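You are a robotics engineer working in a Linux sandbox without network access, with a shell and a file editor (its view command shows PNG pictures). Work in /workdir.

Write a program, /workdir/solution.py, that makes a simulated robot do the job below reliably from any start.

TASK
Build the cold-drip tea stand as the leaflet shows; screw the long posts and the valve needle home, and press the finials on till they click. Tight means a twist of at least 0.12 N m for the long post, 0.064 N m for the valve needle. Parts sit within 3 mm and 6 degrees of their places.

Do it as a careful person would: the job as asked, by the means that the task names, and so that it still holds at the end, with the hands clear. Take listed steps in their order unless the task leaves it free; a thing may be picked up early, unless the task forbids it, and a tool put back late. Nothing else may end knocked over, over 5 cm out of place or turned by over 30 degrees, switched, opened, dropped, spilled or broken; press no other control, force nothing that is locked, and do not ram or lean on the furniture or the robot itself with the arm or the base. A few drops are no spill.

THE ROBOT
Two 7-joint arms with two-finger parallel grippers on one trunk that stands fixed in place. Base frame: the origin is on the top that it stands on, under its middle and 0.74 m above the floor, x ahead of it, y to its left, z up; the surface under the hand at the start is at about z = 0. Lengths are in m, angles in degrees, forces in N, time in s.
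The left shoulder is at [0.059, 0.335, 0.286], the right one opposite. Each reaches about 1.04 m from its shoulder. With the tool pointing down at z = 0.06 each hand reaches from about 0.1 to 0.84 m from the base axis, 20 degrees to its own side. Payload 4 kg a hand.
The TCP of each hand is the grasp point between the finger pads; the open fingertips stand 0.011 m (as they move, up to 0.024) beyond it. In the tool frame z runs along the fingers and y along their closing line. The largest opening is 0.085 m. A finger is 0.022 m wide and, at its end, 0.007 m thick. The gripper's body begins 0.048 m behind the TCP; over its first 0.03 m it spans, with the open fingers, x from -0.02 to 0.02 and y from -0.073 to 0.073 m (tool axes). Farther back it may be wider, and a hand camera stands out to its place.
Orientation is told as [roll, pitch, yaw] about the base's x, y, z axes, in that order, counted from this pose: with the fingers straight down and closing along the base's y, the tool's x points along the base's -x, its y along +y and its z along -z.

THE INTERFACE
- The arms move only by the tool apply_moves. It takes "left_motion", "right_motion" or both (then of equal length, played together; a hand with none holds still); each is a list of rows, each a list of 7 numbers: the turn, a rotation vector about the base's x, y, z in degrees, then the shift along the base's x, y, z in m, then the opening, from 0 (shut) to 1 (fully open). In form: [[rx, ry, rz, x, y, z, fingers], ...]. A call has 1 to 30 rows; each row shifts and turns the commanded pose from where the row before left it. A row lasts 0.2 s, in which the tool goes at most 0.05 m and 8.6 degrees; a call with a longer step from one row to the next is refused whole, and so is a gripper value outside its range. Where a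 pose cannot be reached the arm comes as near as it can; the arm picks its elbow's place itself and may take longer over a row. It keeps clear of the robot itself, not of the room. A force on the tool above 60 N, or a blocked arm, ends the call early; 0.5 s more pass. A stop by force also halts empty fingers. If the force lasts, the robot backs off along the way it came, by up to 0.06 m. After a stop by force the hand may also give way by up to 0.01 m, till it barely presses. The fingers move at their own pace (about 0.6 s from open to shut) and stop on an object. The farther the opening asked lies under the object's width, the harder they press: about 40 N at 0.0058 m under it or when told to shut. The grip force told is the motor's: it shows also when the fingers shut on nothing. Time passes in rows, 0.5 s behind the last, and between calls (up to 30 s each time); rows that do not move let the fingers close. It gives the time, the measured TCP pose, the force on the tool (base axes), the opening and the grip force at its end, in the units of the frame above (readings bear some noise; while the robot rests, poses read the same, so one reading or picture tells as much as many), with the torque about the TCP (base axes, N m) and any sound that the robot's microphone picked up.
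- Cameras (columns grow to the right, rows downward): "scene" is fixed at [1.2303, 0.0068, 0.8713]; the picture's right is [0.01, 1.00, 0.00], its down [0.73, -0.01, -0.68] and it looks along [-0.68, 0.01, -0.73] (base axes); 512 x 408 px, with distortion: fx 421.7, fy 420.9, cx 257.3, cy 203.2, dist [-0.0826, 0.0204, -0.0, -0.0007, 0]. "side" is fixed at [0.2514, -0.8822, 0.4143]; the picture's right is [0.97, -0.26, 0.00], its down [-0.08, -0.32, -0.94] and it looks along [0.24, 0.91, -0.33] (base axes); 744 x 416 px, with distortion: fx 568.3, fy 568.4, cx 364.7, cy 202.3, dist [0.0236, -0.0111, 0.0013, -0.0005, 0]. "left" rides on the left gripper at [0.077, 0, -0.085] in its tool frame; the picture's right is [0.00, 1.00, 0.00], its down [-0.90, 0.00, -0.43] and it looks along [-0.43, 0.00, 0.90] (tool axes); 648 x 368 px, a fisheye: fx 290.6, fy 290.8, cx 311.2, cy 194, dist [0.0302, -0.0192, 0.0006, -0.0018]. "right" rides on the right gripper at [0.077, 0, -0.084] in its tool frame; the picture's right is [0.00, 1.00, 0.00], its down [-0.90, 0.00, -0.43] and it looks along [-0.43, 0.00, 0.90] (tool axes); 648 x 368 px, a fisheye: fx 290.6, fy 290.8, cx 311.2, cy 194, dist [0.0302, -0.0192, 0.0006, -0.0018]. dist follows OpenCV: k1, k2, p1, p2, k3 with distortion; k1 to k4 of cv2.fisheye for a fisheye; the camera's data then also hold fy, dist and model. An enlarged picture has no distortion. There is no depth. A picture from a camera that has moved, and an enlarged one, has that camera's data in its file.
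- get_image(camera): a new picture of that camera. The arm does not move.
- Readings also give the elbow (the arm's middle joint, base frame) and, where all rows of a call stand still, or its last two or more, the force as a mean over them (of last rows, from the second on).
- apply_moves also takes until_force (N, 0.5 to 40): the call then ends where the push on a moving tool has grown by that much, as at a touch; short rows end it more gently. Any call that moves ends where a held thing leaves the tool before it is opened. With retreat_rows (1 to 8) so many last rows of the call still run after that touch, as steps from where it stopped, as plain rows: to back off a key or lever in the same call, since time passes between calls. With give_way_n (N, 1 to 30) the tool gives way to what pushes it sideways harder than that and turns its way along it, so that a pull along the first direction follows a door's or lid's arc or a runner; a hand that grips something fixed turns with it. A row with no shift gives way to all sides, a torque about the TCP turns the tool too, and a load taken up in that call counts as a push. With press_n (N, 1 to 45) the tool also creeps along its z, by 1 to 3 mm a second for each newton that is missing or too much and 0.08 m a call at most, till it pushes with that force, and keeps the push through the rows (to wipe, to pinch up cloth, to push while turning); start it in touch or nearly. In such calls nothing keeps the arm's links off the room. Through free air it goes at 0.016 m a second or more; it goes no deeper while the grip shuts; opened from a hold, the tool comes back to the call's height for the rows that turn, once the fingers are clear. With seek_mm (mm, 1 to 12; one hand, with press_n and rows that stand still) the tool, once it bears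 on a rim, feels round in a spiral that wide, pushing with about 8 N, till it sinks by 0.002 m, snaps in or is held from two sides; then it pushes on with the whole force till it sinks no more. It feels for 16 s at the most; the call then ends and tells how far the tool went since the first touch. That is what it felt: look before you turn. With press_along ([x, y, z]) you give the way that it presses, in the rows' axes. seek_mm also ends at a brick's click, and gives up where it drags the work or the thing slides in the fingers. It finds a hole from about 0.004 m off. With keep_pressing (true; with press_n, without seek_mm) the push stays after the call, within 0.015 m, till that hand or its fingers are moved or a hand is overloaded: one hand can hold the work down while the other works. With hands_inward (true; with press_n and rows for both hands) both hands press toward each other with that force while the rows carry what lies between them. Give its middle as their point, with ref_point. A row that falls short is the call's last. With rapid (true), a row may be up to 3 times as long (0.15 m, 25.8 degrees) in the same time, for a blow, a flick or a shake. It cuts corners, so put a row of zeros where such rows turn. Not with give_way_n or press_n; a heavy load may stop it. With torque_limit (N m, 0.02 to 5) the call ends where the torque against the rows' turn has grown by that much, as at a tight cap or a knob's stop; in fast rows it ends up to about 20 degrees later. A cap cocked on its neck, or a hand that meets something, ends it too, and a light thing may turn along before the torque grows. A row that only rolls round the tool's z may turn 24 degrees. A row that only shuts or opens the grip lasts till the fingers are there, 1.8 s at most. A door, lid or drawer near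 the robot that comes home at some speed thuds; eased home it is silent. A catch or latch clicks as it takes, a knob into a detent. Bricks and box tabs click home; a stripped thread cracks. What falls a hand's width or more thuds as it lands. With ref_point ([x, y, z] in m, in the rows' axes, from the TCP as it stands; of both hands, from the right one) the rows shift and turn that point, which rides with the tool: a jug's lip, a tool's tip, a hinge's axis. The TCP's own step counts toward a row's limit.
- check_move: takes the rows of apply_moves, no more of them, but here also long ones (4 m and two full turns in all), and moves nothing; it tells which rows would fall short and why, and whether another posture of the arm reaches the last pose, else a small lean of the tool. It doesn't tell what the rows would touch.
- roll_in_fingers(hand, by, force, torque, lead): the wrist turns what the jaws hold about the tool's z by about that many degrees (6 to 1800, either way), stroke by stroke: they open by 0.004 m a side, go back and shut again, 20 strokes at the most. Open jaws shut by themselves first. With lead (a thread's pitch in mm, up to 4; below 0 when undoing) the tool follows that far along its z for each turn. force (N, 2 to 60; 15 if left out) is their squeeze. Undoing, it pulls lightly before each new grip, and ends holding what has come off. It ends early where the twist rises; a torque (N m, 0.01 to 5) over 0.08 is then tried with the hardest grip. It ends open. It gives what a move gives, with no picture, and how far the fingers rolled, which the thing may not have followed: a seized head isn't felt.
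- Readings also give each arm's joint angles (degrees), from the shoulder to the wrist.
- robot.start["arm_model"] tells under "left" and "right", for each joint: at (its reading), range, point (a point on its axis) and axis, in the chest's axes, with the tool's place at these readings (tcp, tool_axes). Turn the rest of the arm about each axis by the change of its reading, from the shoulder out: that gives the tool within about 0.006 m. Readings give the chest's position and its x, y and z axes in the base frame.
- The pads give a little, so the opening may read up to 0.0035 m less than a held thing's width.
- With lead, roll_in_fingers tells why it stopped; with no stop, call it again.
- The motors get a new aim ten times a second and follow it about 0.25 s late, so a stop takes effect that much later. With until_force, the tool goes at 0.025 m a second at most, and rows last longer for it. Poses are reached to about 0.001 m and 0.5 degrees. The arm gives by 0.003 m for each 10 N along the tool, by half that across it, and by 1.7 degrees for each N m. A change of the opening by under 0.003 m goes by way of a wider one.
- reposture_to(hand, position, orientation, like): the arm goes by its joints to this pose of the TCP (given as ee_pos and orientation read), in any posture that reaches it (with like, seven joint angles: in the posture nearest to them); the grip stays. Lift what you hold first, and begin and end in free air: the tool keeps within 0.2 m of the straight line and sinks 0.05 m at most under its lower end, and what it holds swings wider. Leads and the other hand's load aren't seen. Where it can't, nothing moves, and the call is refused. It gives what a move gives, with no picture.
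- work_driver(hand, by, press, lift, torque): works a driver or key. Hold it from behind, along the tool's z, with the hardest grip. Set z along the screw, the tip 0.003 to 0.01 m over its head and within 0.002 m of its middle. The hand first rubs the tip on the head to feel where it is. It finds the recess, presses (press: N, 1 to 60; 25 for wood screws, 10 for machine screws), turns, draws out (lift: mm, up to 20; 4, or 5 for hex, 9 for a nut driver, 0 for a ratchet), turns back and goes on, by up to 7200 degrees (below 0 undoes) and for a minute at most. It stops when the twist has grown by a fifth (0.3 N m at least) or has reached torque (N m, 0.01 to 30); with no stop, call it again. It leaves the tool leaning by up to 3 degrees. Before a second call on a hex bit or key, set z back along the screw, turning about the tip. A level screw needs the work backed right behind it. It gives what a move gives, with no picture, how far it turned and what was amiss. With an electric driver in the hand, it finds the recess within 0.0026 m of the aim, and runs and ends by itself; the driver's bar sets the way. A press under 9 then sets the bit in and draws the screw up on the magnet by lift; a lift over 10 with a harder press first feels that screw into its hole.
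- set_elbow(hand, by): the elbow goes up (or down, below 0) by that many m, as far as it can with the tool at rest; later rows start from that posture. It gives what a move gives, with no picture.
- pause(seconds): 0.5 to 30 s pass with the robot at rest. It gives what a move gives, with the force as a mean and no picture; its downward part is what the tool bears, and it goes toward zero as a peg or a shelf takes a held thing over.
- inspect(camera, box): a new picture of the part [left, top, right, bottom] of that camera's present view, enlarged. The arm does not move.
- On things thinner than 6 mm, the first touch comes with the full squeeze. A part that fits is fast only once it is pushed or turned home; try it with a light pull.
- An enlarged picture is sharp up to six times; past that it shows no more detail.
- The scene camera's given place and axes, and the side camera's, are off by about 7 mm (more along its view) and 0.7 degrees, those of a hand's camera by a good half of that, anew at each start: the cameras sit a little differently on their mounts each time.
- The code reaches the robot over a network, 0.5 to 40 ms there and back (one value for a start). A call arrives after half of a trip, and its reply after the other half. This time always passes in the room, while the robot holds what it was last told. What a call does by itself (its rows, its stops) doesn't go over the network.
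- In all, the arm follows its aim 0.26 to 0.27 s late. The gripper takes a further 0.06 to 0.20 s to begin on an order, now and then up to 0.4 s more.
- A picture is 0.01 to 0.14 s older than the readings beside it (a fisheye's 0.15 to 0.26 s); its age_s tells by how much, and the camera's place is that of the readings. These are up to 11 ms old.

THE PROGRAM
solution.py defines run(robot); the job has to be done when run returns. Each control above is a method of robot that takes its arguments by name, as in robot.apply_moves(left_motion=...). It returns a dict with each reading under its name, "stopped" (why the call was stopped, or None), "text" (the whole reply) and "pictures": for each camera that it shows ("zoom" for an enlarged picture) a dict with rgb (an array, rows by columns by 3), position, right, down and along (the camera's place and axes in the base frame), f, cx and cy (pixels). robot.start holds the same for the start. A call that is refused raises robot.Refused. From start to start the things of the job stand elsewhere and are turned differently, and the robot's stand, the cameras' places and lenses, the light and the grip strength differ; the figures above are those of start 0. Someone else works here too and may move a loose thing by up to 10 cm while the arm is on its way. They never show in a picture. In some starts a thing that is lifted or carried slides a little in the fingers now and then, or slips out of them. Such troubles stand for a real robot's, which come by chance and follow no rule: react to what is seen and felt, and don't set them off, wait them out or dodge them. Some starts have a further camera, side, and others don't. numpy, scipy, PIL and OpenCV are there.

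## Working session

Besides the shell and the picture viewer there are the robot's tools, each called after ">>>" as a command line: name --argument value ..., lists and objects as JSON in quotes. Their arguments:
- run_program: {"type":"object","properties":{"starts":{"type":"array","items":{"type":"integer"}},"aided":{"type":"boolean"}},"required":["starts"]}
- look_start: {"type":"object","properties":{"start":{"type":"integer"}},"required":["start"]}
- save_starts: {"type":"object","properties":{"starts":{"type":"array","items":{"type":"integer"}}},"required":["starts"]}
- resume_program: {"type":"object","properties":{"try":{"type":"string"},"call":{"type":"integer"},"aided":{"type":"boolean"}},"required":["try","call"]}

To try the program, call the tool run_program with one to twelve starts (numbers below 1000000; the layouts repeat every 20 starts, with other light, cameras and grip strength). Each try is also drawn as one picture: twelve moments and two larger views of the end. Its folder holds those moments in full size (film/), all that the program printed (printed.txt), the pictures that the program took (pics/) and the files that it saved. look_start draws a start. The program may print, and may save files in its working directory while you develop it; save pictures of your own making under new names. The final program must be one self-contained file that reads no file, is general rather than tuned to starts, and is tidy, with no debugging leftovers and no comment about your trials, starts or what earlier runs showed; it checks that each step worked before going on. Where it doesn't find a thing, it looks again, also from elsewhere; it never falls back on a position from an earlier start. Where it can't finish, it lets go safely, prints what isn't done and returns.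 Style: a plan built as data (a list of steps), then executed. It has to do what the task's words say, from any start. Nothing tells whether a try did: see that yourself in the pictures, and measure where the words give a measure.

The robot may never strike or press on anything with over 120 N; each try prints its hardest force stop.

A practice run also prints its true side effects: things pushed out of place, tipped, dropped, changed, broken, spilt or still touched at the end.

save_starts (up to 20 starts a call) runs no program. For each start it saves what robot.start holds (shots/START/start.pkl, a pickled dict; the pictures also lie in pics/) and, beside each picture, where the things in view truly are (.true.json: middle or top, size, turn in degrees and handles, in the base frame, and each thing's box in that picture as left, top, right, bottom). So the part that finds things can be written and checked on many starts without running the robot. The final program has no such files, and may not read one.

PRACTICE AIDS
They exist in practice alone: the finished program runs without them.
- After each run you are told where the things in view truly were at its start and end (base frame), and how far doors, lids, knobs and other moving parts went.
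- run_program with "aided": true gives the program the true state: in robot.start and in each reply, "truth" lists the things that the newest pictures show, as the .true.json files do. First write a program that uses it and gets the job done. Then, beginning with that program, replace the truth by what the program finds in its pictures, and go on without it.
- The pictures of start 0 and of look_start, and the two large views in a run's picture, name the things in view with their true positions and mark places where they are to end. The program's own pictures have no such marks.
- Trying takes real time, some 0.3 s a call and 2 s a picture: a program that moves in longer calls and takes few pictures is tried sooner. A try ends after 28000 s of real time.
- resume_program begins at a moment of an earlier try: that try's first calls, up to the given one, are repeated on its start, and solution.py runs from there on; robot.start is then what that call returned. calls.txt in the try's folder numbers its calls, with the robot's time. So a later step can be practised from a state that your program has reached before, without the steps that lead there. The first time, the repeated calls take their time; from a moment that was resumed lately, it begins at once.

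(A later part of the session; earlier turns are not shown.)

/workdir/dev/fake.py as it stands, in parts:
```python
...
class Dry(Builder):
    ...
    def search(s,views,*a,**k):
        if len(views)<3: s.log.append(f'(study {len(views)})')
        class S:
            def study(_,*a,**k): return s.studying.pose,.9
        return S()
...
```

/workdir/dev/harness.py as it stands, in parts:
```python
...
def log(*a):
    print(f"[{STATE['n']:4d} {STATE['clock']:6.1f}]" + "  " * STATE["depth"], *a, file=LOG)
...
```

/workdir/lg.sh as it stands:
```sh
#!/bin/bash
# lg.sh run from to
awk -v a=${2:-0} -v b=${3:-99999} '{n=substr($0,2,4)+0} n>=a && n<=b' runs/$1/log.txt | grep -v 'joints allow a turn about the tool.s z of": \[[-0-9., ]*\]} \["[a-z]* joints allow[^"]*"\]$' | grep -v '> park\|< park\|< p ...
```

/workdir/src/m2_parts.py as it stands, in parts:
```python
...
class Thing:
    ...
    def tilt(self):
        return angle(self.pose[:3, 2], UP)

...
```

>>> run_program --starts '[147,143,153,148,151,155,141,146,159]' --aided true

```text
start 147: the program ran to its end; ended at 122 s after 68 calls; force stops 0; side effects: none; picture: runs/019_start147/film.png
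truly, at the start (base frame, m): stand plinth middle [0.702, 0.019, 0.024], turned 41.0 degrees; cork coaster middle [0.585, -0.161, 0.016], turned 134.0 degrees; white beaker middle [0.42, 0.086, 0.042], turned -15.0 degrees; stand shelf middle [0.371, -0.18, 0.025], turned 45.0 degrees; short post middle [0.583, 0.068, 0.054], turned 100.0 degrees; stand shelf middle [0.433, -0.243, 0.025], turned 45.0 degrees; short post middle [0.375, -0.045, 0.054], turned 117.0 degrees; green dripper middle [0.624, 0.402, 0.025], turned -161.0 degrees; leaf strainer middle [0.75, 0.365, 0.023], turned -108.0 degrees; red spreader middle [0.592, 0.237, 0.022], turned 20.0 degrees; water tank middle [0.669, 0.197, 0.048], turned 126.0 degrees; tank lid middle [0.831, 0.258, 0.014], turned -161.0 degrees; long post middle [0.202, -0.131, 0.07], turned 45.0 degrees; brass finial middle [0.121, -0.173, 0.01], turned -88.0 degrees; long post middle [0.251, -0.081, 0.07], turned 45.0 degrees; brass finial middle [0.109, -0.109, 0.01], turned 34.0 degrees
truly, at the end (base frame, m): stand plinth middle [0.685, 0.026, 0.024], turned 41.0 degrees; cork coaster middle [0.585, -0.161, 0.016], turned 134.0 degrees; white beaker middle [0.42, 0.086, 0.042], turned -15.0 degrees; stand shelf middle [0.371, -0.18, 0.025], turned 45.0 degrees; short post middle [0.583, 0.068, 0.054], turned 100.0 degrees; stand shelf middle [0.433, -0.243, 0.025], turned 45.0 degrees; short post middle [0.375, -0.045, 0.054], turned 117.0 degrees; green dripper middle [0.624, 0.402, 0.025], turned -161.0 degrees; leaf strainer middle [0.75, 0.365, 0.023], turned -108.0 degrees; red spreader middle [0.592, 0.237, 0.022], turned 20.0 degrees; water tank middle [0.669, 0.197, 0.048], turned 126.0 degrees; tank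 lid middle [0.831, 0.258, 0.014], turned -161.0 degrees; long post middle [0.202, -0.131, 0.07], turned 45.0 degrees; brass finial middle [0.121, -0.173, 0.01], turned -88.0 degrees; long post middle [0.251, -0.081, 0.07], turned 45.0 degrees; brass finial middle [0.109, -0.109, 0.01], turned 34.0 degrees
[56] plinth: it slipped out of the fingers
[59] plinth: the left arm did not get through (it fell short)
[62] plinth: the left arm did not get through (it fell short)
[65] plinth: the left arm did not get through (it fell short)
[68] plinth: the left arm did not get through (it fell short)
n(Logged(robot))
         ~~~~^^^^^^^^^^^^^^^
  File "solution.py", line 2291, in run
    if not builder.carry_out(step):
           ~~~~~~~~~~~~~~~~~^^^^^^
  File "solution.py", line 2423, in carry_out
    ok = _carry_out(s, step)
  File "solution.py", line 2361, in g
    try: r = f(*a, **kw)
             ~^^^^^^^^^^
  File "solution.py", line 2014, in carry_out
    print(f"{step.part}: {trouble}")
    ~~~~~^^^^^^^^^^^^^^^^^^^^^^^^^^^
  File "solution.py", line 2439, in <lambda>
    print = lambda *a, **kw: builtins.print(*a, **kw) if "file" in kw else say(*a)
                                                                           ~~~^^^^
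  File "solution.py", line 2310, in say
    if STATE["said"] > int(CFG.get("TROUBLES", 99)): raise RuntimeError("enough trouble")
                                                     ^^^^^^^^^^^^^^^^^^^^^^^^^^^^^^^^^^^^
RuntimeError: enough trouble

clock 122 calls 68 cpu 35 mem 170

start 143: the program ran to its end; ended at 269 s after 189 calls; force stops 0; side effects: none; picture: runs/019_start143/film.png
truly, at the start (base frame, m): stand plinth middle [0.403, 0.027, 0.024], turned 36.0 degrees; cork coaster middle [0.742, 0.151, 0.016], turned 135.0 degrees; white beaker middle [0.48, -0.08, 0.042], turned -165.0 degrees; stand shelf middle [0.371, -0.18, 0.025], turned 45.0 degrees; short post middle [0.158, -0.076, 0.044], turned 111.0 degrees; stand shelf middle [0.433, -0.243, 0.025], turned 45.0 degrees; short post middle [0.626, -0.139, 0.044], turned 169.0 degrees; green dripper middle [0.815, 0.281, 0.029], turned -152.0 degrees; leaf strainer middle [0.577, 0.358, 0.023], turned 9.0 degrees; red spreader middle [0.687, 0.262, 0.022], turned 30.0 degrees; water tank middle [0.82, 0.105, 0.048], turned -162.0 degrees; tank lid middle [0.769, 0.354, 0.008], turned 24.0 degrees; long post middle [0.202, -0.131, 0.07], turned 45.0 degrees; brass finial middle [0.272, -0.17, 0.02], turned 81.0 degrees; long post middle [0.251, -0.081, 0.07], turned 45.0 degrees; brass finial middle [0.511, -0.011, 0.02], turned 59.0 degrees
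truly, at the end (base frame, m): stand plinth middle [0.403, 0.027, 0.024], turned 36.0 degrees; cork coaster middle [0.742, 0.151, 0.016], turned 135.0 degrees; white beaker middle [0.48, -0.08, 0.042], turned -165.0 degrees; stand shelf middle [0.371, -0.18, 0.025], turned 45.0 degrees; short post middle [0.158, -0.076, 0.044], turned 111.0 degrees; stand shelf middle [0.433, -0.243, 0.025], turned 45.0 degrees; short post middle [0.626, -0.139, 0.044], turned 169.0 degrees; green dripper middle [0.815, 0.281, 0.029], turned -152.0 degrees; leaf strainer middle [0.577, 0.358, 0.023], turned 9.0 degrees; red spreader middle [0.687, 0.262, 0.022], turned 30.0 degrees; water tank middle [0.82, 0.105, 0.048], turned -162.0 degrees; tank lid middle [0.769, 0.354, 0.008], turned 24.0 degrees; long post middle [0.202, -0.131, 0.07], turned 45.0 degrees; brass finial middle [0.272, -0.17, 0.02], turned 81.0 degrees; long post middle [0.251, -0.081, 0.07], turned 45.0 degrees; brass finial middle [0.511, -0.011, 0.02], turned 59.0 degrees
[66] Not done: long post, long post, coaster, beaker, shelf, dripper, strainer, spreader, short post, short post, shelf, finial, finial, tank, needle, lid
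clock 269 calls 189 cpu 48 mem 174

start 153: the program ran to its end; ended at 361 s after 234 calls; force stops 0; side effects: none; picture: runs/019_start153/film.png
truly, at the start (base frame, m): stand plinth middle [0.484, 0.053, 0.024], turned 45.0 degrees; cork coaster middle [0.663, -0.05, 0.016], turned 108.0 degrees; white beaker middle [0.745, 0.018, 0.042], turned 146.0 degrees; stand shelf middle [0.371, -0.18, 0.025], turned 45.0 degrees; short post middle [0.115, -0.138, 0.044], turned -82.0 degrees; stand shelf middle [0.433, -0.243, 0.025], turned 45.0 degrees; short post middle [0.483, -0.117, 0.054], turned -19.0 degrees; green dripper middle [0.837, 0.259, 0.025], turned 67.0 degrees; leaf strainer middle [0.847, 0.15, 0.033], turned -38.0 degrees; red spreader middle [0.574, 0.334, 0.016], turned 135.0 degrees; water tank middle [0.742, 0.294, 0.048], turned 92.0 degrees; tank lid middle [0.676, 0.154, 0.018], turned 63.0 degrees; long post middle [0.202, -0.131, 0.07], turned 45.0 degrees; brass finial middle [0.298, -0.283, 0.02], turned -15.0 degrees; long post middle [0.251, -0.081, 0.07], turned 45.0 degrees; brass finial middle [0.569, -0.197, 0.01], turned -127.0 degrees
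truly, at the end (base frame, m): stand plinth middle [0.484, 0.053, 0.024], turned 45.0 degrees; cork coaster middle [0.663, -0.05, 0.016], turned 108.0 degrees; white beaker middle [0.745, 0.018, 0.042], turned 146.0 degrees; stand shelf middle [0.371, -0.18, 0.025], turned 45.0 degrees; short post middle [0.115, -0.138, 0.044], turned -82.0 degrees; stand shelf middle [0.433, -0.243, 0.025], turned 45.0 degrees; short post middle [0.483, -0.117, 0.054], turned -19.0 degrees; green dripper middle [0.837, 0.259, 0.025], turned 67.0 degrees; leaf strainer middle [0.847, 0.15, 0.033], turned -38.0 degrees; red spreader middle [0.574, 0.334, 0.016], turned 135.0 degrees; water tank middle [0.742, 0.294, 0.048], turned 92.0 degrees; tank lid middle [0.676, 0.154, 0.018], turned 63.0 degrees; long post middle [0.202, -0.131, 0.07], turned 45.0 degrees; brass finial middle [0.298, -0.283, 0.02], turned -15.0 degrees; long post middle [0.251, -0.081, 0.07], turned 45.0 degrees; brass finial middle [0.569, -0.197, 0.01], turned -127.0 degrees
[108] Not done: long post, long post, coaster, beaker, shelf, dripper, strainer, spreader, short post, short post, shelf, finial, finial, tank, needle, lid
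clock 361 calls 234 cpu 63 mem 190

start 148: the program ran to its end; ended at 392 s after 255 calls; force stops 0; side effects: none; picture: runs/019_start148/film.png
truly, at the start (base frame, m): stand plinth middle [0.489, 0.104, 0.024], turned -95.0 degrees; cork coaster middle [0.636, 0.087, 0.016], turned -12.0 degrees; white beaker middle [0.649, 0.005, 0.042], turned 109.0 degrees; stand shelf middle [0.54, -0.165, 0.025], turned 90.0 degrees; short post middle [0.345, -0.191, 0.054], turned 161.0 degrees; stand shelf middle [0.628, -0.165, 0.025], turned 90.0 degrees; short post middle [0.46, -0.048, 0.054], turned -53.0 degrees; green dripper middle [0.391, 0.278, 0.035], turned 4.0 degrees; leaf strainer middle [0.466, 0.437, 0.033], turned 72.0 degrees; red spreader middle [0.309, 0.353, 0.012], turned -9.0 degrees; water tank middle [0.515, 0.276, 0.048], turned 86.0 degrees; tank lid middle [0.654, 0.239, 0.018], turned 116.0 degrees; long post middle [0.385, -0.25, 0.07], turned 90.0 degrees; brass finial middle [0.367, 0.048, 0.02], turned 152.0 degrees; long post middle [0.385, -0.18, 0.07], turned 90.0 degrees; brass finial middle [0.321, -0.276, 0.014], turned 71.0 degrees
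truly, at the end (base frame, m): stand plinth middle [0.489, 0.104, 0.024], turned -95.0 degrees; cork coaster middle [0.636, 0.087, 0.016], turned -12.0 degrees; white beaker middle [0.649, 0.005, 0.042], turned 109.0 degrees; stand shelf middle [0.54, -0.165, 0.025], turned 90.0 degrees; short post middle [0.345, -0.191, 0.054], turned 161.0 degrees; stand shelf middle [0.628, -0.165, 0.025], turned 90.0 degrees; short post middle [0.46, -0.048, 0.054], turned -53.0 degrees; green dripper middle [0.391, 0.278, 0.035], turned 4.0 degrees; leaf strainer middle [0.466, 0.437, 0.033], turned 72.0 degrees; red spreader middle [0.309, 0.353, 0.012], turned -9.0 degrees; water tank middle [0.515, 0.276, 0.048], turned 86.0 degrees; tank lid middle [0.654, 0.239, 0.018], turned 116.0 degrees; long post middle [0.385, -0.25, 0.07], turned 90.0 degrees; brass finial middle [0.367, 0.048, 0.02], turned 152.0 degrees; long post middle [0.385, -0.18, 0.07], turned 90.0 degrees; brass finial middle [0.321, -0.276, 0.014], turned 71.0 degrees
[128] Not done: long post, long post, coaster, beaker, shelf, dripper, strainer, spreader, short post, short post, shelf, finial, finial, tank, needle, lid
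clock 392 calls 255 cpu 80 mem 212

start 151: the program ran to its end; ended at 326 s after 225 calls; force stops 0; side effects: none; picture: runs/019_start151/film.png
truly, at the start (base frame, m): stand plinth middle [0.484, 0.053, 0.024], turned 45.0 degrees; cork coaster middle [0.598, 0.008, 0.016], turned -142.0 degrees; white beaker middle [0.736, -0.029, 0.038], turned -148.0 degrees; stand shelf middle [0.371, -0.18, 0.025], turned 45.0 degrees; short post middle [0.392, -0.065, 0.054], turned 7.0 degrees; stand shelf middle [0.433, -0.243, 0.025], turned 45.0 degrees; short post middle [0.533, -0.069, 0.054], turned -78.0 degrees; green dripper middle [0.555, 0.209, 0.035], turned 45.0 degrees; leaf strainer middle [0.684, 0.339, 0.033], turned -7.0 degrees; red spreader middle [0.815, 0.057, 0.017], turned 73.0 degrees; water tank middle [0.668, 0.068, 0.048], turned 59.0 degrees; tank lid middle [0.858, 0.139, 0.018], turned -99.0 degrees; long post middle [0.202, -0.131, 0.07], turned 45.0 degrees; brass finial middle [0.125, -0.079, 0.01], turned 132.0 degrees; long post middle [0.251, -0.081, 0.07], turned 45.0 degrees; brass finial middle [0.307, -0.168, 0.02], turned -138.0 degrees
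truly, at the end (base frame, m): stand plinth middle [0.484, 0.053, 0.024], turned 45.0 degrees; cork coaster middle [0.598, 0.008, 0.016], turned -142.0 degrees; white beaker middle [0.736, -0.029, 0.038], turned -148.0 degrees; stand shelf middle [0.371, -0.18, 0.025], turned 45.0 degrees; short post middle [0.392, -0.065, 0.054], turned 7.0 degrees; stand shelf middle [0.433, -0.243, 0.025], turned 45.0 degrees; short post middle [0.533, -0.069, 0.054], turned -78.0 degrees; green dripper middle [0.555, 0.209, 0.035], turned 45.0 degrees; leaf strainer middle [0.684, 0.339, 0.033], turned -7.0 degrees; red spreader middle [0.815, 0.057, 0.017], turned 73.0 degrees; water tank middle [0.668, 0.068, 0.048], turned 59.0 degrees; tank lid middle [0.858, 0.139, 0.018], turned -99.0 degrees; long post middle [0.202, -0.131, 0.07], turned 45.0 degrees; brass finial middle [0.125, -0.079, 0.01], turned 132.0 degrees; long post middle [0.251, -0.081, 0.07], turned 45.0 degrees; brass finial middle [0.307, -0.168, 0.02], turned -138.0 degrees
[18] plinth: the left arm did not get through (it fell short)
[102] Not done: long post, long post, coaster, beaker, shelf, dripper, strainer, spreader, short post, short post, shelf, finial, finial, tank, needle, lid
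clock 326 calls 225 cpu 52 mem 169

start 155: the program ran to its end; ended at 270 s after 186 calls; force stops 0; side effects: none; picture: runs/019_start155/film.png
truly, at the start (base frame, m): stand plinth middle [0.435, 0.029, 0.024], turned -75.0 degrees; cork coaster middle [0.682, -0.016, 0.014], turned 172.0 degrees; white beaker middle [0.588, -0.047, 0.042], turned -169.0 degrees; stand shelf middle [0.54, -0.215, 0.025], turned 90.0 degrees; short post middle [0.425, -0.299, 0.054], turned -21.0 degrees; stand shelf middle [0.628, -0.215, 0.025], turned 90.0 degrees; short post middle [0.659, 0.078, 0.054], turned -53.0 degrees; green dripper middle [0.348, 0.427, 0.025], turned -124.0 degrees; leaf strainer middle [0.652, 0.166, 0.033], turned 170.0 degrees; red spreader middle [0.302, 0.333, 0.012], turned -164.0 degrees; water tank middle [0.391, 0.2, 0.048], turned -150.0 degrees; tank lid middle [0.383, 0.294, 0.018], turned -53.0 degrees; long post middle [0.385, -0.3, 0.07], turned 90.0 degrees; brass finial middle [0.398, -0.113, 0.02], turned 81.0 degrees; long post middle [0.385, -0.23, 0.07], turned 90.0 degrees; brass finial middle [0.416, -0.372, 0.01], turned 77.0 degrees
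truly, at the end (base frame, m): stand plinth middle [0.435, 0.029, 0.024], turned -75.0 degrees; cork coaster middle [0.682, -0.016, 0.014], turned 172.0 degrees; white beaker middle [0.588, -0.047, 0.042], turned -169.0 degrees; stand shelf middle [0.54, -0.215, 0.025], turned 90.0 degrees; short post middle [0.425, -0.299, 0.054], turned -21.0 degrees; stand shelf middle [0.628, -0.215, 0.025], turned 90.0 degrees; short post middle [0.659, 0.078, 0.054], turned -53.0 degrees; green dripper middle [0.348, 0.427, 0.025], turned -124.0 degrees; leaf strainer middle [0.652, 0.166, 0.033], turned 170.0 degrees; red spreader middle [0.302, 0.333, 0.012], turned -164.0 degrees; water tank middle [0.391, 0.2, 0.048], turned -150.0 degrees; tank lid middle [0.383, 0.294, 0.018], turned -53.0 degrees; long post middle [0.385, -0.3, 0.07], turned 90.0 degrees; brass finial middle [0.398, -0.113, 0.02], turned 81.0 degrees; long post middle [0.385, -0.23, 0.07], turned 90.0 degrees; brass finial middle [0.416, -0.372, 0.01], turned 77.0 degrees
[68] Not done: long post, long post, coaster, beaker, shelf, dripper, strainer, spreader, short post, short post, shelf, finial, finial, tank, needle, lid
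clock 270 calls 186 cpu 39 mem 167

start 141: the program ran to its end; ended at 441 s after 287 calls; force stops 0; side effects: none; picture: runs/019_start141/film.png
truly, at the start (base frame, m): stand plinth middle [0.484, 0.053, 0.024], turned 45.0 degrees; cork coaster middle [0.634, -0.042, 0.016], turned 113.0 degrees; white beaker middle [0.583, -0.11, 0.042], turned -121.0 degrees; stand shelf middle [0.371, -0.18, 0.025], turned 45.0 degrees; short post middle [0.124, -0.12, 0.044], turned 170.0 degrees; stand shelf middle [0.433, -0.243, 0.025], turned 45.0 degrees; short post middle [0.379, 0.172, 0.03], turned -136.0 degrees; green dripper middle [0.719, 0.09, 0.035], turned 171.0 degrees; leaf strainer middle [0.585, 0.37, 0.023], turned 146.0 degrees; red spreader middle [0.674, 0.291, 0.022], turned 86.0 degrees; water tank middle [0.794, 0.166, 0.048], turned 114.0 degrees; tank lid middle [0.821, 0.288, 0.008], turned -52.0 degrees; long post middle [0.202, -0.131, 0.07], turned 45.0 degrees; brass finial middle [0.272, -0.334, 0.011], turned 137.0 degrees; long post middle [0.251, -0.081, 0.07], turned 45.0 degrees; brass finial middle [0.552, -0.182, 0.02], turned -115.0 degrees
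truly, at the end (base frame, m): stand plinth middle [0.484, 0.053, 0.024], turned 45.0 degrees; cork coaster middle [0.634, -0.042, 0.016], turned 113.0 degrees; white beaker middle [0.583, -0.11, 0.042], turned -121.0 degrees; stand shelf middle [0.371, -0.18, 0.025], turned 45.0 degrees; short post middle [0.124, -0.12, 0.044], turned 170.0 degrees; stand shelf middle [0.433, -0.243, 0.025], turned 45.0 degrees; short post middle [0.379, 0.172, 0.03], turned -136.0 degrees; green dripper middle [0.719, 0.09, 0.035], turned 171.0 degrees; leaf strainer middle [0.585, 0.37, 0.023], turned 146.0 degrees; red spreader middle [0.674, 0.291, 0.022], turned 86.0 degrees; water tank middle [0.794, 0.166, 0.048], turned 114.0 degrees; tank lid middle [0.821, 0.288, 0.008], turned -52.0 degrees; long post middle [0.202, -0.131, 0.07], turned 45.0 degrees; brass finial middle [0.272, -0.334, 0.011], turned 137.0 degrees; long post middle [0.251, -0.081, 0.07], turned 45.0 degrees; brass finial middle [0.552, -0.182, 0.02], turned -115.0 degrees
[159] Not done: long post, long post, coaster, beaker, shelf, dripper, strainer, spreader, short post, short post, shelf, finial, finial, tank, needle, lid
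clock 441 calls 287 cpu 73 mem 212

start 146: the program ran to its end; ended at 487 s after 311 calls; force stops 0; side effects: none; picture: runs/019_start146/film.png
truly, at the start (base frame, m): stand plinth middle [0.513, 0.166, 0.024], turned -143.0 degrees; cork coaster middle [0.721, 0.158, 0.016], turned -134.0 degrees; white beaker middle [0.516, -0.105, 0.042], turned -110.0 degrees; stand shelf middle [0.371, -0.18, 0.025], turned 45.0 degrees; short post middle [0.247, -0.311, 0.011], turned -46.0 degrees; stand shelf middle [0.433, -0.243, 0.025], turned 45.0 degrees; short post middle [0.105, -0.072, 0.011], turned -136.0 degrees; green dripper middle [0.626, 0.405, 0.025], turned 94.0 degrees; leaf strainer middle [0.68, 0.053, 0.033], turned 169.0 degrees; red spreader middle [0.573, 0.343, 0.012], turned -121.0 degrees; water tank middle [0.892, 0.266, 0.027], turned 131.0 degrees; tank lid middle [0.737, -0.011, 0.017], turned -34.0 degrees; long post middle [0.202, -0.131, 0.07], turned 45.0 degrees; brass finial middle [0.328, -0.064, 0.02], turned 30.0 degrees; long post middle [0.251, -0.081, 0.07], turned 45.0 degrees; brass finial middle [0.397, -0.072, 0.02], turned 119.0 degrees
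truly, at the end (base frame, m): stand plinth middle [0.513, 0.166, 0.024], turned -143.0 degrees; cork coaster middle [0.721, 0.158, 0.016], turned -134.0 degrees; white beaker middle [0.516, -0.105, 0.042], turned -110.0 degrees; stand shelf middle [0.371, -0.18, 0.025], turned 45.0 degrees; short post middle [0.247, -0.311, 0.011], turned -46.0 degrees; stand shelf middle [0.433, -0.243, 0.025], turned 45.0 degrees; short post middle [0.105, -0.072, 0.011], turned -136.0 degrees; green dripper middle [0.626, 0.405, 0.025], turned 94.0 degrees; leaf strainer middle [0.68, 0.053, 0.033], turned 169.0 degrees; red spreader middle [0.573, 0.343, 0.012], turned -121.0 degrees; water tank middle [0.892, 0.266, 0.027], turned 131.0 degrees; tank lid middle [0.737, -0.011, 0.017], turned -34.0 degrees; long post middle [0.202, -0.131, 0.07], turned 45.0 degrees; brass finial middle [0.328, -0.064, 0.02], turned 30.0 degrees; long post middle [0.251, -0.081, 0.07], turned 45.0 degrees; brass finial middle [0.397, -0.072, 0.02], turned 119.0 degrees
[184] Not done: long post, long post, coaster, beaker, shelf, dripper, strainer, spreader, short post, short post, shelf, finial, finial, tank, needle, lid
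clock 488 calls 311 cpu 81 mem 209

start 159: the program ran to its end; ended at 410 s after 275 calls; force stops 0; side effects: none; picture: runs/019_start159/film.png
truly, at the start (base frame, m): stand plinth middle [0.484, 0.053, 0.024], turned 45.0 degrees; cork coaster middle [0.846, 0.141, 0.016], turned 115.0 degrees; white beaker middle [0.567, -0.14, 0.042], turned 132.0 degrees; stand shelf middle [0.371, -0.18, 0.025], turned 45.0 degrees; short post middle [0.268, -0.129, 0.054], turned 102.0 degrees; stand shelf middle [0.433, -0.243, 0.025], turned 45.0 degrees; short post middle [0.122, -0.062, 0.011], turned 45.0 degrees; green dripper middle [0.647, 0.192, 0.035], turned 68.0 degrees; leaf strainer middle [0.748, 0.388, 0.022], turned -81.0 degrees; red spreader middle [0.447, 0.161, 0.022], turned 53.0 degrees; water tank middle [0.639, 0.015, 0.048], turned 71.0 degrees; tank lid middle [0.839, 0.295, 0.008], turned -44.0 degrees; long post middle [0.202, -0.131, 0.07], turned 45.0 degrees; brass finial middle [0.342, 0.057, 0.02], turned 148.0 degrees; long post middle [0.251, -0.081, 0.07], turned 45.0 degrees; brass finial middle [0.17, -0.215, 0.01], turned -150.0 degrees
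truly, at the end (base frame, m): stand plinth middle [0.484, 0.053, 0.024], turned 45.0 degrees; cork coaster middle [0.846, 0.141, 0.016], turned 115.0 degrees; white beaker middle [0.567, -0.14, 0.042], turned 132.0 degrees; stand shelf middle [0.371, -0.18, 0.025], turned 45.0 degrees; short post middle [0.268, -0.129, 0.054], turned 102.0 degrees; stand shelf middle [0.433, -0.243, 0.025], turned 45.0 degrees; short post middle [0.122, -0.062, 0.011], turned 45.0 degrees; green dripper middle [0.647, 0.192, 0.035], turned 68.0 degrees; leaf strainer middle [0.748, 0.388, 0.022], turned -81.0 degrees; red spreader middle [0.447, 0.161, 0.022], turned 53.0 degrees; water tank middle [0.639, 0.015, 0.048], turned 71.0 degrees; tank lid middle [0.839, 0.295, 0.008], turned -44.0 degrees; long post middle [0.202, -0.131, 0.07], turned 45.0 degrees; brass finial middle [0.342, 0.057, 0.02], turned 148.0 degrees; long post middle [0.251, -0.081, 0.07], turned 45.0 degrees; brass finial middle [0.17, -0.215, 0.01], turned -150.0 degrees
[150] Not done: long post, long post, coaster, beaker, shelf, dripper, strainer, spreader, short post, short post, shelf, finial, finial, tank, needle, lid
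clock 410 calls 275 cpu 65 mem 212
```

```bash
cd /workdir; W=230 ./lg.sh 019_start147 46 70 | grep -v " fit \|look \|tilt[0-9]*$" | head -50; W=230 ./lg.sh 019_start151 10 24 | grep -v " fit \|look " | head -20
```

```text
[ 47 66.8] apply R n13 d[ 21.8 -52.5 20. ] -> [640.7 -47.6 221.1] [ 10.4 10.8 -106.3] w85.2 g0 F[0.3 0.2 0.2] Tz-0.01 
[ 48 66.8] < calibrate . [view42,view45,view48] (700.2,23.0,10.0 h40.8) = (702.0,18.8,10.0 h40.7)
[ 48 66.8] mount [ 0.11 -3.6 -15.58] [-0.36 -0.29 -0.02]
[ 48 66.8] truth stand plinth [-0. 0.2 0.5] yaw 41.0 tilt 0 z [0.01, 0.037]
[ 48 66.8] < calibrate_on right plinth(702.7,18.0,10.0 h40.8)s1.00 [[0.400,-90],[0.290,0],[0.310,90]] = True
[ 48 66.8] > take_stock list6
[ 48 66.8] < take_stock = None cpu10.8
[ 48 66.8] < get_bearings = None cpu21.1
[ 48 66.8] > lay_plinth 
[ 48 66.8] > reposition plinth(702.0,18.8,10.0 h40.7)s1.00 .
[ 48 66.8] < choose_grasp [plinth(702.0,18.8,10.0 h40.7)s1.00] [0,0] list8 0.040 = None
[ 48 66.8] < choose_grasp [plinth(702.0,18.8,10.0 h40.7)s1.00] [5,-5] list8 0.040 = [left,plinth(702.0,18.8,10.0 h40.7)s1.00,Grasp(t5 o85 held(-10.2,0.0,33.9 z=(0.087,0.000,-0.996) h180.0))]
[ 48 66.8] > pick left plinth(702.0,18.8,10.0 h40.7)s1.00 Grasp(t5 o85 held(-10.2,0.0,33.9 z=(0.087,0.000,-0.996) h180.0))
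[ 50 98.8] apply R n15 d[-168.8 -406.9 170.5] -> [ 470.5 -455. 391.3] [ 0.1 -0.1 162.9] w85.2 g0 F[-0.1 0.3 -0.9] Tz-0.02 
[ 52 103.0] apply L n18 d[ 236.8 -438. -282.1] -> [708.2 16.1 108.9] [ -0.2 4.9 162. ] w85.5 g0 F[ 0. -1.3 -0.7] Tz0.03 
[ 53 103.0] < confirm left plinth(702.0,18.8,10.0 h40.7)s1.00 = True
[ 53 103.0] truth stand plinth [-0.2 2.3 0.6] yaw 41.0 tilt 0 z [0.01, 0.037]
[ 54 106.5] apply L n14 d[ 0.9 -1.6 -64.4] {'until_force': 4.0} -> [709.3 15. 45.2] [ 0.3 5. 162.6] w85.5 g0 F[-0.5 -0.1 0.6] Tz0.01 
[ 55 108.4] apply L n2 d[0. 0. 0.] -> [710.4 16.7 46.5] [ 0. 5. 162.6] w65.6 g28 F[1.1 2.9 0.1] Tz-0.13 
[ 56 111.0] apply L n9 d[ 0. 0. 65.] -> [695.3 20.4 55.9] [ -0.5 0.8 162.7] w0.0 g20 F[-0.2 -0.6 -4.2] Tz0.00 STOP  9 (left hand): the held thing left the tool; the commanded pose is now the measured one
[ 56 111.0] < reposition TROUBLE it slipped out of the fingers
[ 56 111.0] < lay_plinth TROUBLE it slipped out of the fingers
[ 56 111.0] SAY plinth: it slipped out of the fingers
[ 56 111.0] > lay_plinth 
[ 56 111.0] > take_stock 
[ 58 116.4] apply L n20 d[-535.3 159.6 304.1] -> [167. 177. 384.7] [ 0. 2. 179.9] w0.0 g22 F[ 0.9 -0.3 -0.1] Tz0.03 
[ 59 117.2] apply L n1 d[ 7. -3. 24.7] -> [173.7 174.3 409.4] [ 0.3 4.1 179.9] w0.0 g23 F[ 0.2 1.5 -0.2] Tz0.00 
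[ 59 117.2] < take_stock TROUBLE the left arm did not get through (it fell short)
[ 59 117.2] < lay_plinth TROUBLE the left arm did not get through (it fell short)
[ 59 117.2] SAY plinth: the left arm did not get through (it fell short)
[ 59 117.2] > lay_plinth 
[ 59 117.2] > take_stock 
[ 61 118.2] apply L n2 d[ -7. 3. -24.7] -> [166.7 177.2 384.9] [ 0. 1.9 179.8] w85.2 g0 F[0.3 0. 0.7] Tz-0.01 
[ 62 118.9] apply L n1 d[ 6.7 -2.8 24.9] -> [173.1 174.3 409.1] [ 0.2 3.9 179.8] w85.2 g0 F[-0.5 -0.2 -0.4] Tz-0.03 
[ 62 118.9] < take_stock TROUBLE the left arm did not get through (it fell short)
[ 62 118.9] < lay_plinth TROUBLE the left arm did not get through (it fell short)
[ 62 118.9] SAY plinth: the left arm did not get through (it fell short)
[ 62 118.9] > lay_plinth 
[ 62 118.9] > take_stock 
[ 64 119.9] apply L n2 d[ -6.7 2.8 -24.9] -> [166.3 176. 383.9] [ 0. 2. 179.8] w85.2 g0 F[-0.2 0.1 0. ] Tz0.00 
[ 65 120.7] apply L n1 d[ 6.3 -4. 23.9] -> [173.1 172.6 409.1] [ 0.2 3.9 179.8] w85.2 g0 F[-0.5 0.3 0.2] Tz-0.01 
[ 65 120.7] < take_stock TROUBLE the left arm did not get through (it fell short)
[ 65 120.7] < lay_plinth TROUBLE the left arm did not get through (it fell short)
[ 65 120.7] SAY plinth: the left arm did not get through (it fell short)
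[ 65 120.7] > lay_plinth 
[ 65 120.7] > take_stock 
[ 67 121.7] apply L n2 d[ -6.3 4. -23.9] -> [166.8 176.7 384.5] [ 0. 2.2 179.9] w85.2 g0 F[-0.4 -0.1 1.1] Tz-0.02 
[ 68 122.4] apply L n1 d[ 6.8 -3.3 24.5] -> [173.2 173.5 409.8] [ 0.2 4.4 179.9] w85.2 g0 F[0.2 0. 0.1] Tz-0.01 
[ 68 122.4] < take_stock TROUBLE the left arm did not get through (it fell short)
[ 68 122.4] < lay_plinth TROUBLE the left arm did not get through (it fell short)
[ 11 25.0] apply L n8 d[258.1 -0.8 3.1] -> [418.1 180. 363.5] [ 0.2 -0.2 179.8] w85.2 g0 F[ 0.1 -0.1 -0.4] Tz0.00 
[ 14 26.8] apply L n6 d[172.5 21.1 -25.8] -> [593.6 198.5 334.4] [ 3.4 14.4 -179.2] w85.2 g0 F[ 0.5 -0.5 -0.6] Tz0.01 
[ 17 29.3] apply L n9 d[-121.8 256. 57.5] -> [468.6 459.9 395.2] [ 0. 0.3 -163. ] w85.2 g0 F[ 0.6 0. -0.7] Tz0.03 
[ 18 30.1] apply L n1 d[-3.2 5.4 3.3] -> [465.9 464. 397.4] [ 0.1 0.7 -163. ] w85.2 g0 F[-1. 0. 0.3] Tz-0.01 
[ 18 30.1] < get_bearings TROUBLE the left arm did not get through (it fell short)
[ 18 30.1] SAY plinth: the left arm did not get through (it fell short)
[ 18 30.1] > get_bearings list17
[ 20 34.3] apply L n18 d[-308.6 -279.9 -35.2] -> [159.3 181.3 362.5] [ 0.2 0.3 -179.9] w85.2 g0 F[-0.5 -0.6 0.8] Tz0.01 
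[ 23 36.5] apply L n8 d[260.7 -1.3 -2.5] -> [418.3 181.9 357.9] [ 0.1 -0.1 179.6] w85.2 g0 F[-0.2 0.2 0.2] Tz0.01 
```

```bash
cd /workdir && for r in runs/019_*; do grep -A1 "  found " $r/log.txt | grep -v "^--" | sed -e 's/  */ /g' | awk -v r=${r: -3} '/found/{if(l)print r,l; l=$0; next} /truth/{print r,l,"||",$0; l=""}' ; done | sed -e 's/\[ [0-9]* [0-9.]*\] truth//; s/ z=([^)]*)//; s/ h-\?[0-9.]*)/)/; s/yaw [-0-9.]* //' | python3 -c "
import sys,re
for l in sys.stdin:
    m=re.search(r's([\d.]+) tilt(\d+)',l); t=re.search(r'\|\|.*?\[(.*?)\] tilt (\d+)',l)
    s=float(m[1]); T=int(m[2])
    if not t: 
        if 'needle' not in l or s<.5: print('NT',l.strip()[:120])
        continue
    e=sum(float(x)**2 for x in t[1].split())**.5
    if s<.5 or e>2.5 or abs(T-int(t[2]))>5: print('%.1f'%e,l.strip()[:170])
"; grep -c "  found " runs/019_*/log.txt | tr '\n' ' '
```

```text
28.9 141 [ 58 109.2] found long post(404.1,148.1,5.2)s0.00 tilt29 ||  short post [ -0.2 8.7 -27.6] tilt 61 z [-0.001, 0.061]
16.5 141 [ 67 120.0] found short post(251.1,-80.0,10.0)s0.42 tilt0 ||  long post [-0.1 -1. 16.5] tilt 0 z [0.01, 0.13]
18.6 141 [ 107 178.1] found long post(339.1,214.4,12.4)s0.00 tilt91 ||  short post [-2.2 0.4 18.5] tilt 61 z [-0.001, 0.061]
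1.0 141 [ 227 358.7] found short post(406.2,145.2,9.8)s0.00 tilt61 ||  short post [-0.4 -0.2 -0.9] tilt 61 z [-0.001, 0.061]
1.3 143 [ 104 157.2] found beaker(478.9,-80.7,10.0)s0.49 tilt0 ||  white beaker [ 1.1 0.7 -0. ] tilt 0 z [0.01, 0.074]
2.9 143 [ 142 208.0] found spreader(684.2,262.2,10.0)s0.79 tilt0 ||  red spreader [ 2.8 -0.2 0.5] tilt 0 z [0.01, 0.033]
0.8 143 [ 189 268.9] found tank(819.4,104.7,10.0)s0.44 tilt0 ||  water tank [0.6 0.3 0.5] tilt 0 z [0.01, 0.085]
16.6 146 [ 76 135.0] found tank(882.8,248.0,10.0)s0.00 tilt28 ||  water tank [ 4.3 0.8 -16. ] tilt 90 z [-0.005, 0.06]
5.7 146 [ 104 181.5] found tank(869.0,243.5,29.1)s0.00 tilt91 ||  water tank [-4.9 -2.4 -1.6] tilt 90 z [-0.005, 0.06]
14.2 146 [ 163 288.1] found tank(930.4,300.3,28.4)s0.00 tilt90 ||  water tank [-11.1 -8.7 -1.3] tilt 90 z [-0.005, 0.06]
16.7 148 [ 56 102.5] found long post(340.2,-191.7,10.0)s0.00 tilt0 ||  short post [ 4.8 0.7 -16. ] tilt 0 z [0.01, 0.097]
16.0 148 [ 86 144.6] found long post(345.2,-189.8,10.0)s0.00 tilt0 ||  short post [ -0.2 -1.2 -16. ] tilt 0 z [0.01, 0.097]
10.1 153 [ 57 105.1] found finial(297.7,-283.5,19.7)s0.55 tilt180 ||  brass finial [ 0.3 0.5 10.1] tilt 0 z [0.01, 0.03]
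2.1 153 [ 66 124.9] found tank(744.0,294.3,10.0)s0.40 tilt0 ||  water tank [-2. -0.3 0.5] tilt 0 z [0.01, 0.085]
1.1 153 [ 224 343.8] found dripper(836.3,258.2,0.0)s0.49 tilt0 ||  green dripper [ 0.7 0.8 -0. ] tilt 0 z [0.0, 0.05]
0.1 159 [ 58 98.6] found strainer(737.0,369.4,16.5)s0.00 tilt75 ||  leaf strainer [ 0.1 -0. -0.1] tilt 76 z [-0.013, 0.057]
5.5 159 [ 97 151.0] found strainer(752.9,390.5,44.7)s0.00 tilt180 ||  leaf strainer [-4.9 -2.5 -0.4] tilt 76 z [-0.013, 0.057]
0.4 159 [ 128 207.8] found strainer(736.7,369.2,16.3)s0.00 tilt75 ||  leaf strainer [ 0.3 0.3 -0.1] tilt 76 z [-0.013, 0.057]
runs/019_start141/log.txt:18 runs/019_start143/log.txt:13 runs/019_start146/log.txt:21 runs/019_start147/log.txt:0 runs/019_start148/log.txt:15 runs/019_start151/log.txt:15 runs/019_start153/log.txt:15 runs/019_start155/log.txt:12 runs/019_start159/log.txt:17 
```

```bash
cd /workdir && ls -d runs/*start107 runs/*start7 2>/dev/null; r=$(ls -d runs/*start107 | tail -1); grep -n -A14 "> pick .* plinth" $r/log.txt | grep apply | sed -e 's/  */ /g' | cut -c1-200 | head -20; cat > dev/t33.py <<'E'
# tracking error: commanded (sum of rows) against measured, per arm
import sys,re,numpy as np
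np.set_printoptions(precision=1,suppress=True)
for run in sys.argv[1:]:
    cmd={}; out={'L':[],'R':[]}
    for l in open(f'/workdir/runs/{run}/log.txt'):
        m=re.match(r'\[ *(\d+) +[\d.]+\] +(apply|repos) (\w) n(\d+) d\[(.*?)\] (.*?)-> \[(.*?)\]',l)
        if not m: continue
        h=m[3]; d=np.array(m[5].split(),float); p=np.array(m[7].split(),float)
        if h not in cmd or 'STOP' in l or 'press_n' in l or m[2]=='repos': cmd[h]=p; continue
        cmd[h]=cmd[h]+d
        if np.linalg.norm(d)>1 and 'until' not in l: out[h].append((int(m[1]),p-cmd[h]))
    for h in 'LR':
        e=np.array([x for _,x in out[h]]); 
        if len(e)<2: continue
        n=np.linalg.norm(e,axis=1); s=np.linalg.norm(np.diff(e,axis=0),axis=1)
        print(run,h,len(e),'median %.1f p90 %.1f max %.1f | step median %.1f p90 %.1f max %.1f'%(np.median(n),np.percentile(n,90),n.max(),np.median(s),np.percentile(s,90),s.max()),[ (k,x.round(1).tolist()) for k,x in out[h] if np.linalg.norm(x)>3.2][:4])
E
python3 dev/t33.py 019_start151 019_start141 019_start143 019_start146 019_start148 019_start153 019_start155 019_start159 018_start131 | cut -c1-260
```

```text
runs/011_start7
runs/017_start107
67-[ 48 87.9] apply R n15 d[-167.6 -408.1 171.8] -> [ 472.6 -456.4 392.4] [ -0.1 -0.1 162.8] w85.2 g0 F[0.1 0.1 0.1] Tz0.01 
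69-[ 51 94.2] apply L n18 d[ 235.7 -436.1 -281.2] -> [707. 17.8 109.8] [ 0.3 10. 167.3] w85.3 g0 F[ 0. 0.2 -1.3] Tz0.03 
74-[ 53 97.7] apply L n14 d[ -1. 1.4 -64.4] {'until_force': 4.0} -> [705.7 19.1 45.9] [ -0.2 9.9 167.3] w85.3 g0 F[ 0.1 -0.6 -0.3] Tz0.03 
75-[ 54 99.1] apply L n2 d[-0.3 -0.1 0.5] -> [705.3 17.8 47.5] [ -0.1 9.9 167.2] w65.7 g43 F[ 0.5 -2.1 0.7] Tz0.17 
76-[ 55 101.8] apply L n8 d[ 0. 0. 65.] -> [690.8 28. 52.5] [ -1.9 5.6 166.8] w65.4 g41 F[ 0.2 0. -12. ] Tz-0.05 STOP stopped in row 8 (left hand): the arm was blocked; the commanded pose is now the m
019_start151 L 61 median 2.9 p90 5.0 max 7.8 | step median 2.3 p90 4.5 max 7.1 [(8, [1.9, 0.8, -3.1]), (14, [3.0, -1.8, -2.9]), (17, [-0.2, 3.6, 0.4]), (26, [-0.2, -3.0, -2.1])]
019_start151 R 21 median 1.7 p90 3.2 max 6.2 | step median 2.2 p90 3.9 max 6.4 [(37, [1.3, -2.4, -5.6]), (75, [-0.1, -2.7, 2.2])]
019_start141 L 50 median 2.7 p90 3.8 max 4.4 | step median 1.3 p90 3.1 max 4.4 [(94, [2.6, 2.4, 0.4]), (109, [1.6, 4.1, 0.3]), (115, [2.1, 3.0, -1.2]), (118, [-1.3, 3.1, 0.5])]
019_start141 R 53 median 3.0 p90 4.6 max 5.9 | step median 1.5 p90 3.1 max 6.1 [(57, [-1.7, -2.1, 2.1]), (60, [-3.1, -1.0, 2.4]), (66, [-1.1, -2.9, 1.8]), (69, [-1.1, -2.1, 2.2])]
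019_start143 L 56 median 2.5 p90 5.2 max 5.9 | step median 1.5 p90 2.6 max 3.9 [(37, [-0.9, 0.9, 3.2]), (87, [-2.7, -2.3, 0.1]), (96, [-0.5, -3.5, 1.2]), (137, [-4.2, -0.1, 1.2])]
019_start143 R 12 median 2.0 p90 2.6 max 2.7 | step median 1.7 p90 2.2 max 2.4 []
019_start146 L 49 median 2.1 p90 3.1 max 4.8 | step median 1.6 p90 2.7 max 4.4 [(103, [-1.1, 3.0, -1.8]), (106, [2.1, 3.5, -2.6]), (109, [-0.6, 3.7, -2.6]), (285, [-3.0, -1.5, 1.7])]
019_start146 R 63 median 2.9 p90 4.2 max 5.7 | step median 1.7 p90 2.8 max 5.2 [(59, [-3.4, -0.1, -1.8]), (68, [-2.1, -3.7, -2.3]), (74, [-1.8, -1.5, -2.4]), (75, [-1.7, -2.3, -2.0])]
019_start148 L 53 median 2.8 p90 5.8 max 8.1 | step median 1.4 p90 2.1 max 2.7 [(182, [-1.7, 3.3, -2.0]), (197, [-1.7, 2.9, -0.7]), (213, [-2.3, 2.8, 0.5]), (216, [-3.9, 0.7, 1.1])]
019_start148 R 39 median 1.9 p90 3.3 max 4.2 | step median 1.4 p90 2.4 max 3.2 [(58, [-3.2, -1.4, 0.1]), (59, [-3.0, -1.4, 0.2]), (65, [-3.8, -1.7, -0.2]), (106, [-3.1, -1.8, -0.9])]
019_start153 L 41 median 2.3 p90 4.6 max 5.8 | step median 1.9 p90 3.1 max 3.5 [(9, [2.2, 2.3, -0.8]), (169, [-2.9, 0.2, -2.9]), (175, [-3.3, -2.6, -0.4]), (176, [-3.0, -3.0, -1.2])]
019_start153 R 44 median 2.5 p90 3.8 max 5.9 | step median 1.5 p90 3.2 max 3.6 [(23, [1.4, 0.7, 2.9]), (49, [-1.7, 3.3, 2.3]), (55, [-0.8, 3.5, 1.4]), (56, [-0.7, 3.1, 1.4])]
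019_start155 L 40 median 1.6 p90 2.8 max 3.8 | step median 1.0 p90 1.9 max 2.4 [(172, [2.1, 2.7, -0.2]), (175, [1.4, 2.8, -0.9]), (181, [1.9, 3.2, -0.8])]
019_start155 R 27 median 1.8 p90 2.5 max 3.7 | step median 1.1 p90 2.0 max 2.6 [(100, [1.0, 3.6, -0.3])]
019_start159 L 25 median 1.3 p90 2.4 max 3.2 | step median 1.1 p90 2.0 max 4.1 []
019_start159 R 72 median 2.5 p90 4.6 max 6.3 | step median 1.2 p90 2.2 max 3.3 [(60, [-3.0, -1.7, -2.1]), (198, [1.3, 0.9, 2.8]), (208, [1.1, 1.4, 3.2]), (211, [1.8, 1.2, 4.1])]
018_start131 L 137 median 2.5 p90 5.6 max 7.0 | step median 2.3 p90 4.7 max 8.5 [(7, [-0.5, -1.8, -3.8]), (32, [2.1, -1.5, -2.1]), (71, [-1.2, 1.5, -3.3]), (86, [3.9, 0.3, -0.7])]
018_start131 R 89 median 2.6 p90 4.7 max 9.4 | step median 2.8 p90 4.9 max 10.9 [(18, [-2.4, -0.2, -4.1]), (211, [-2.2, -2.0, 1.4]), (217, [-0.1, -4.3, -0.4]), (223, [2.3, -0.7, -2.9])]
```

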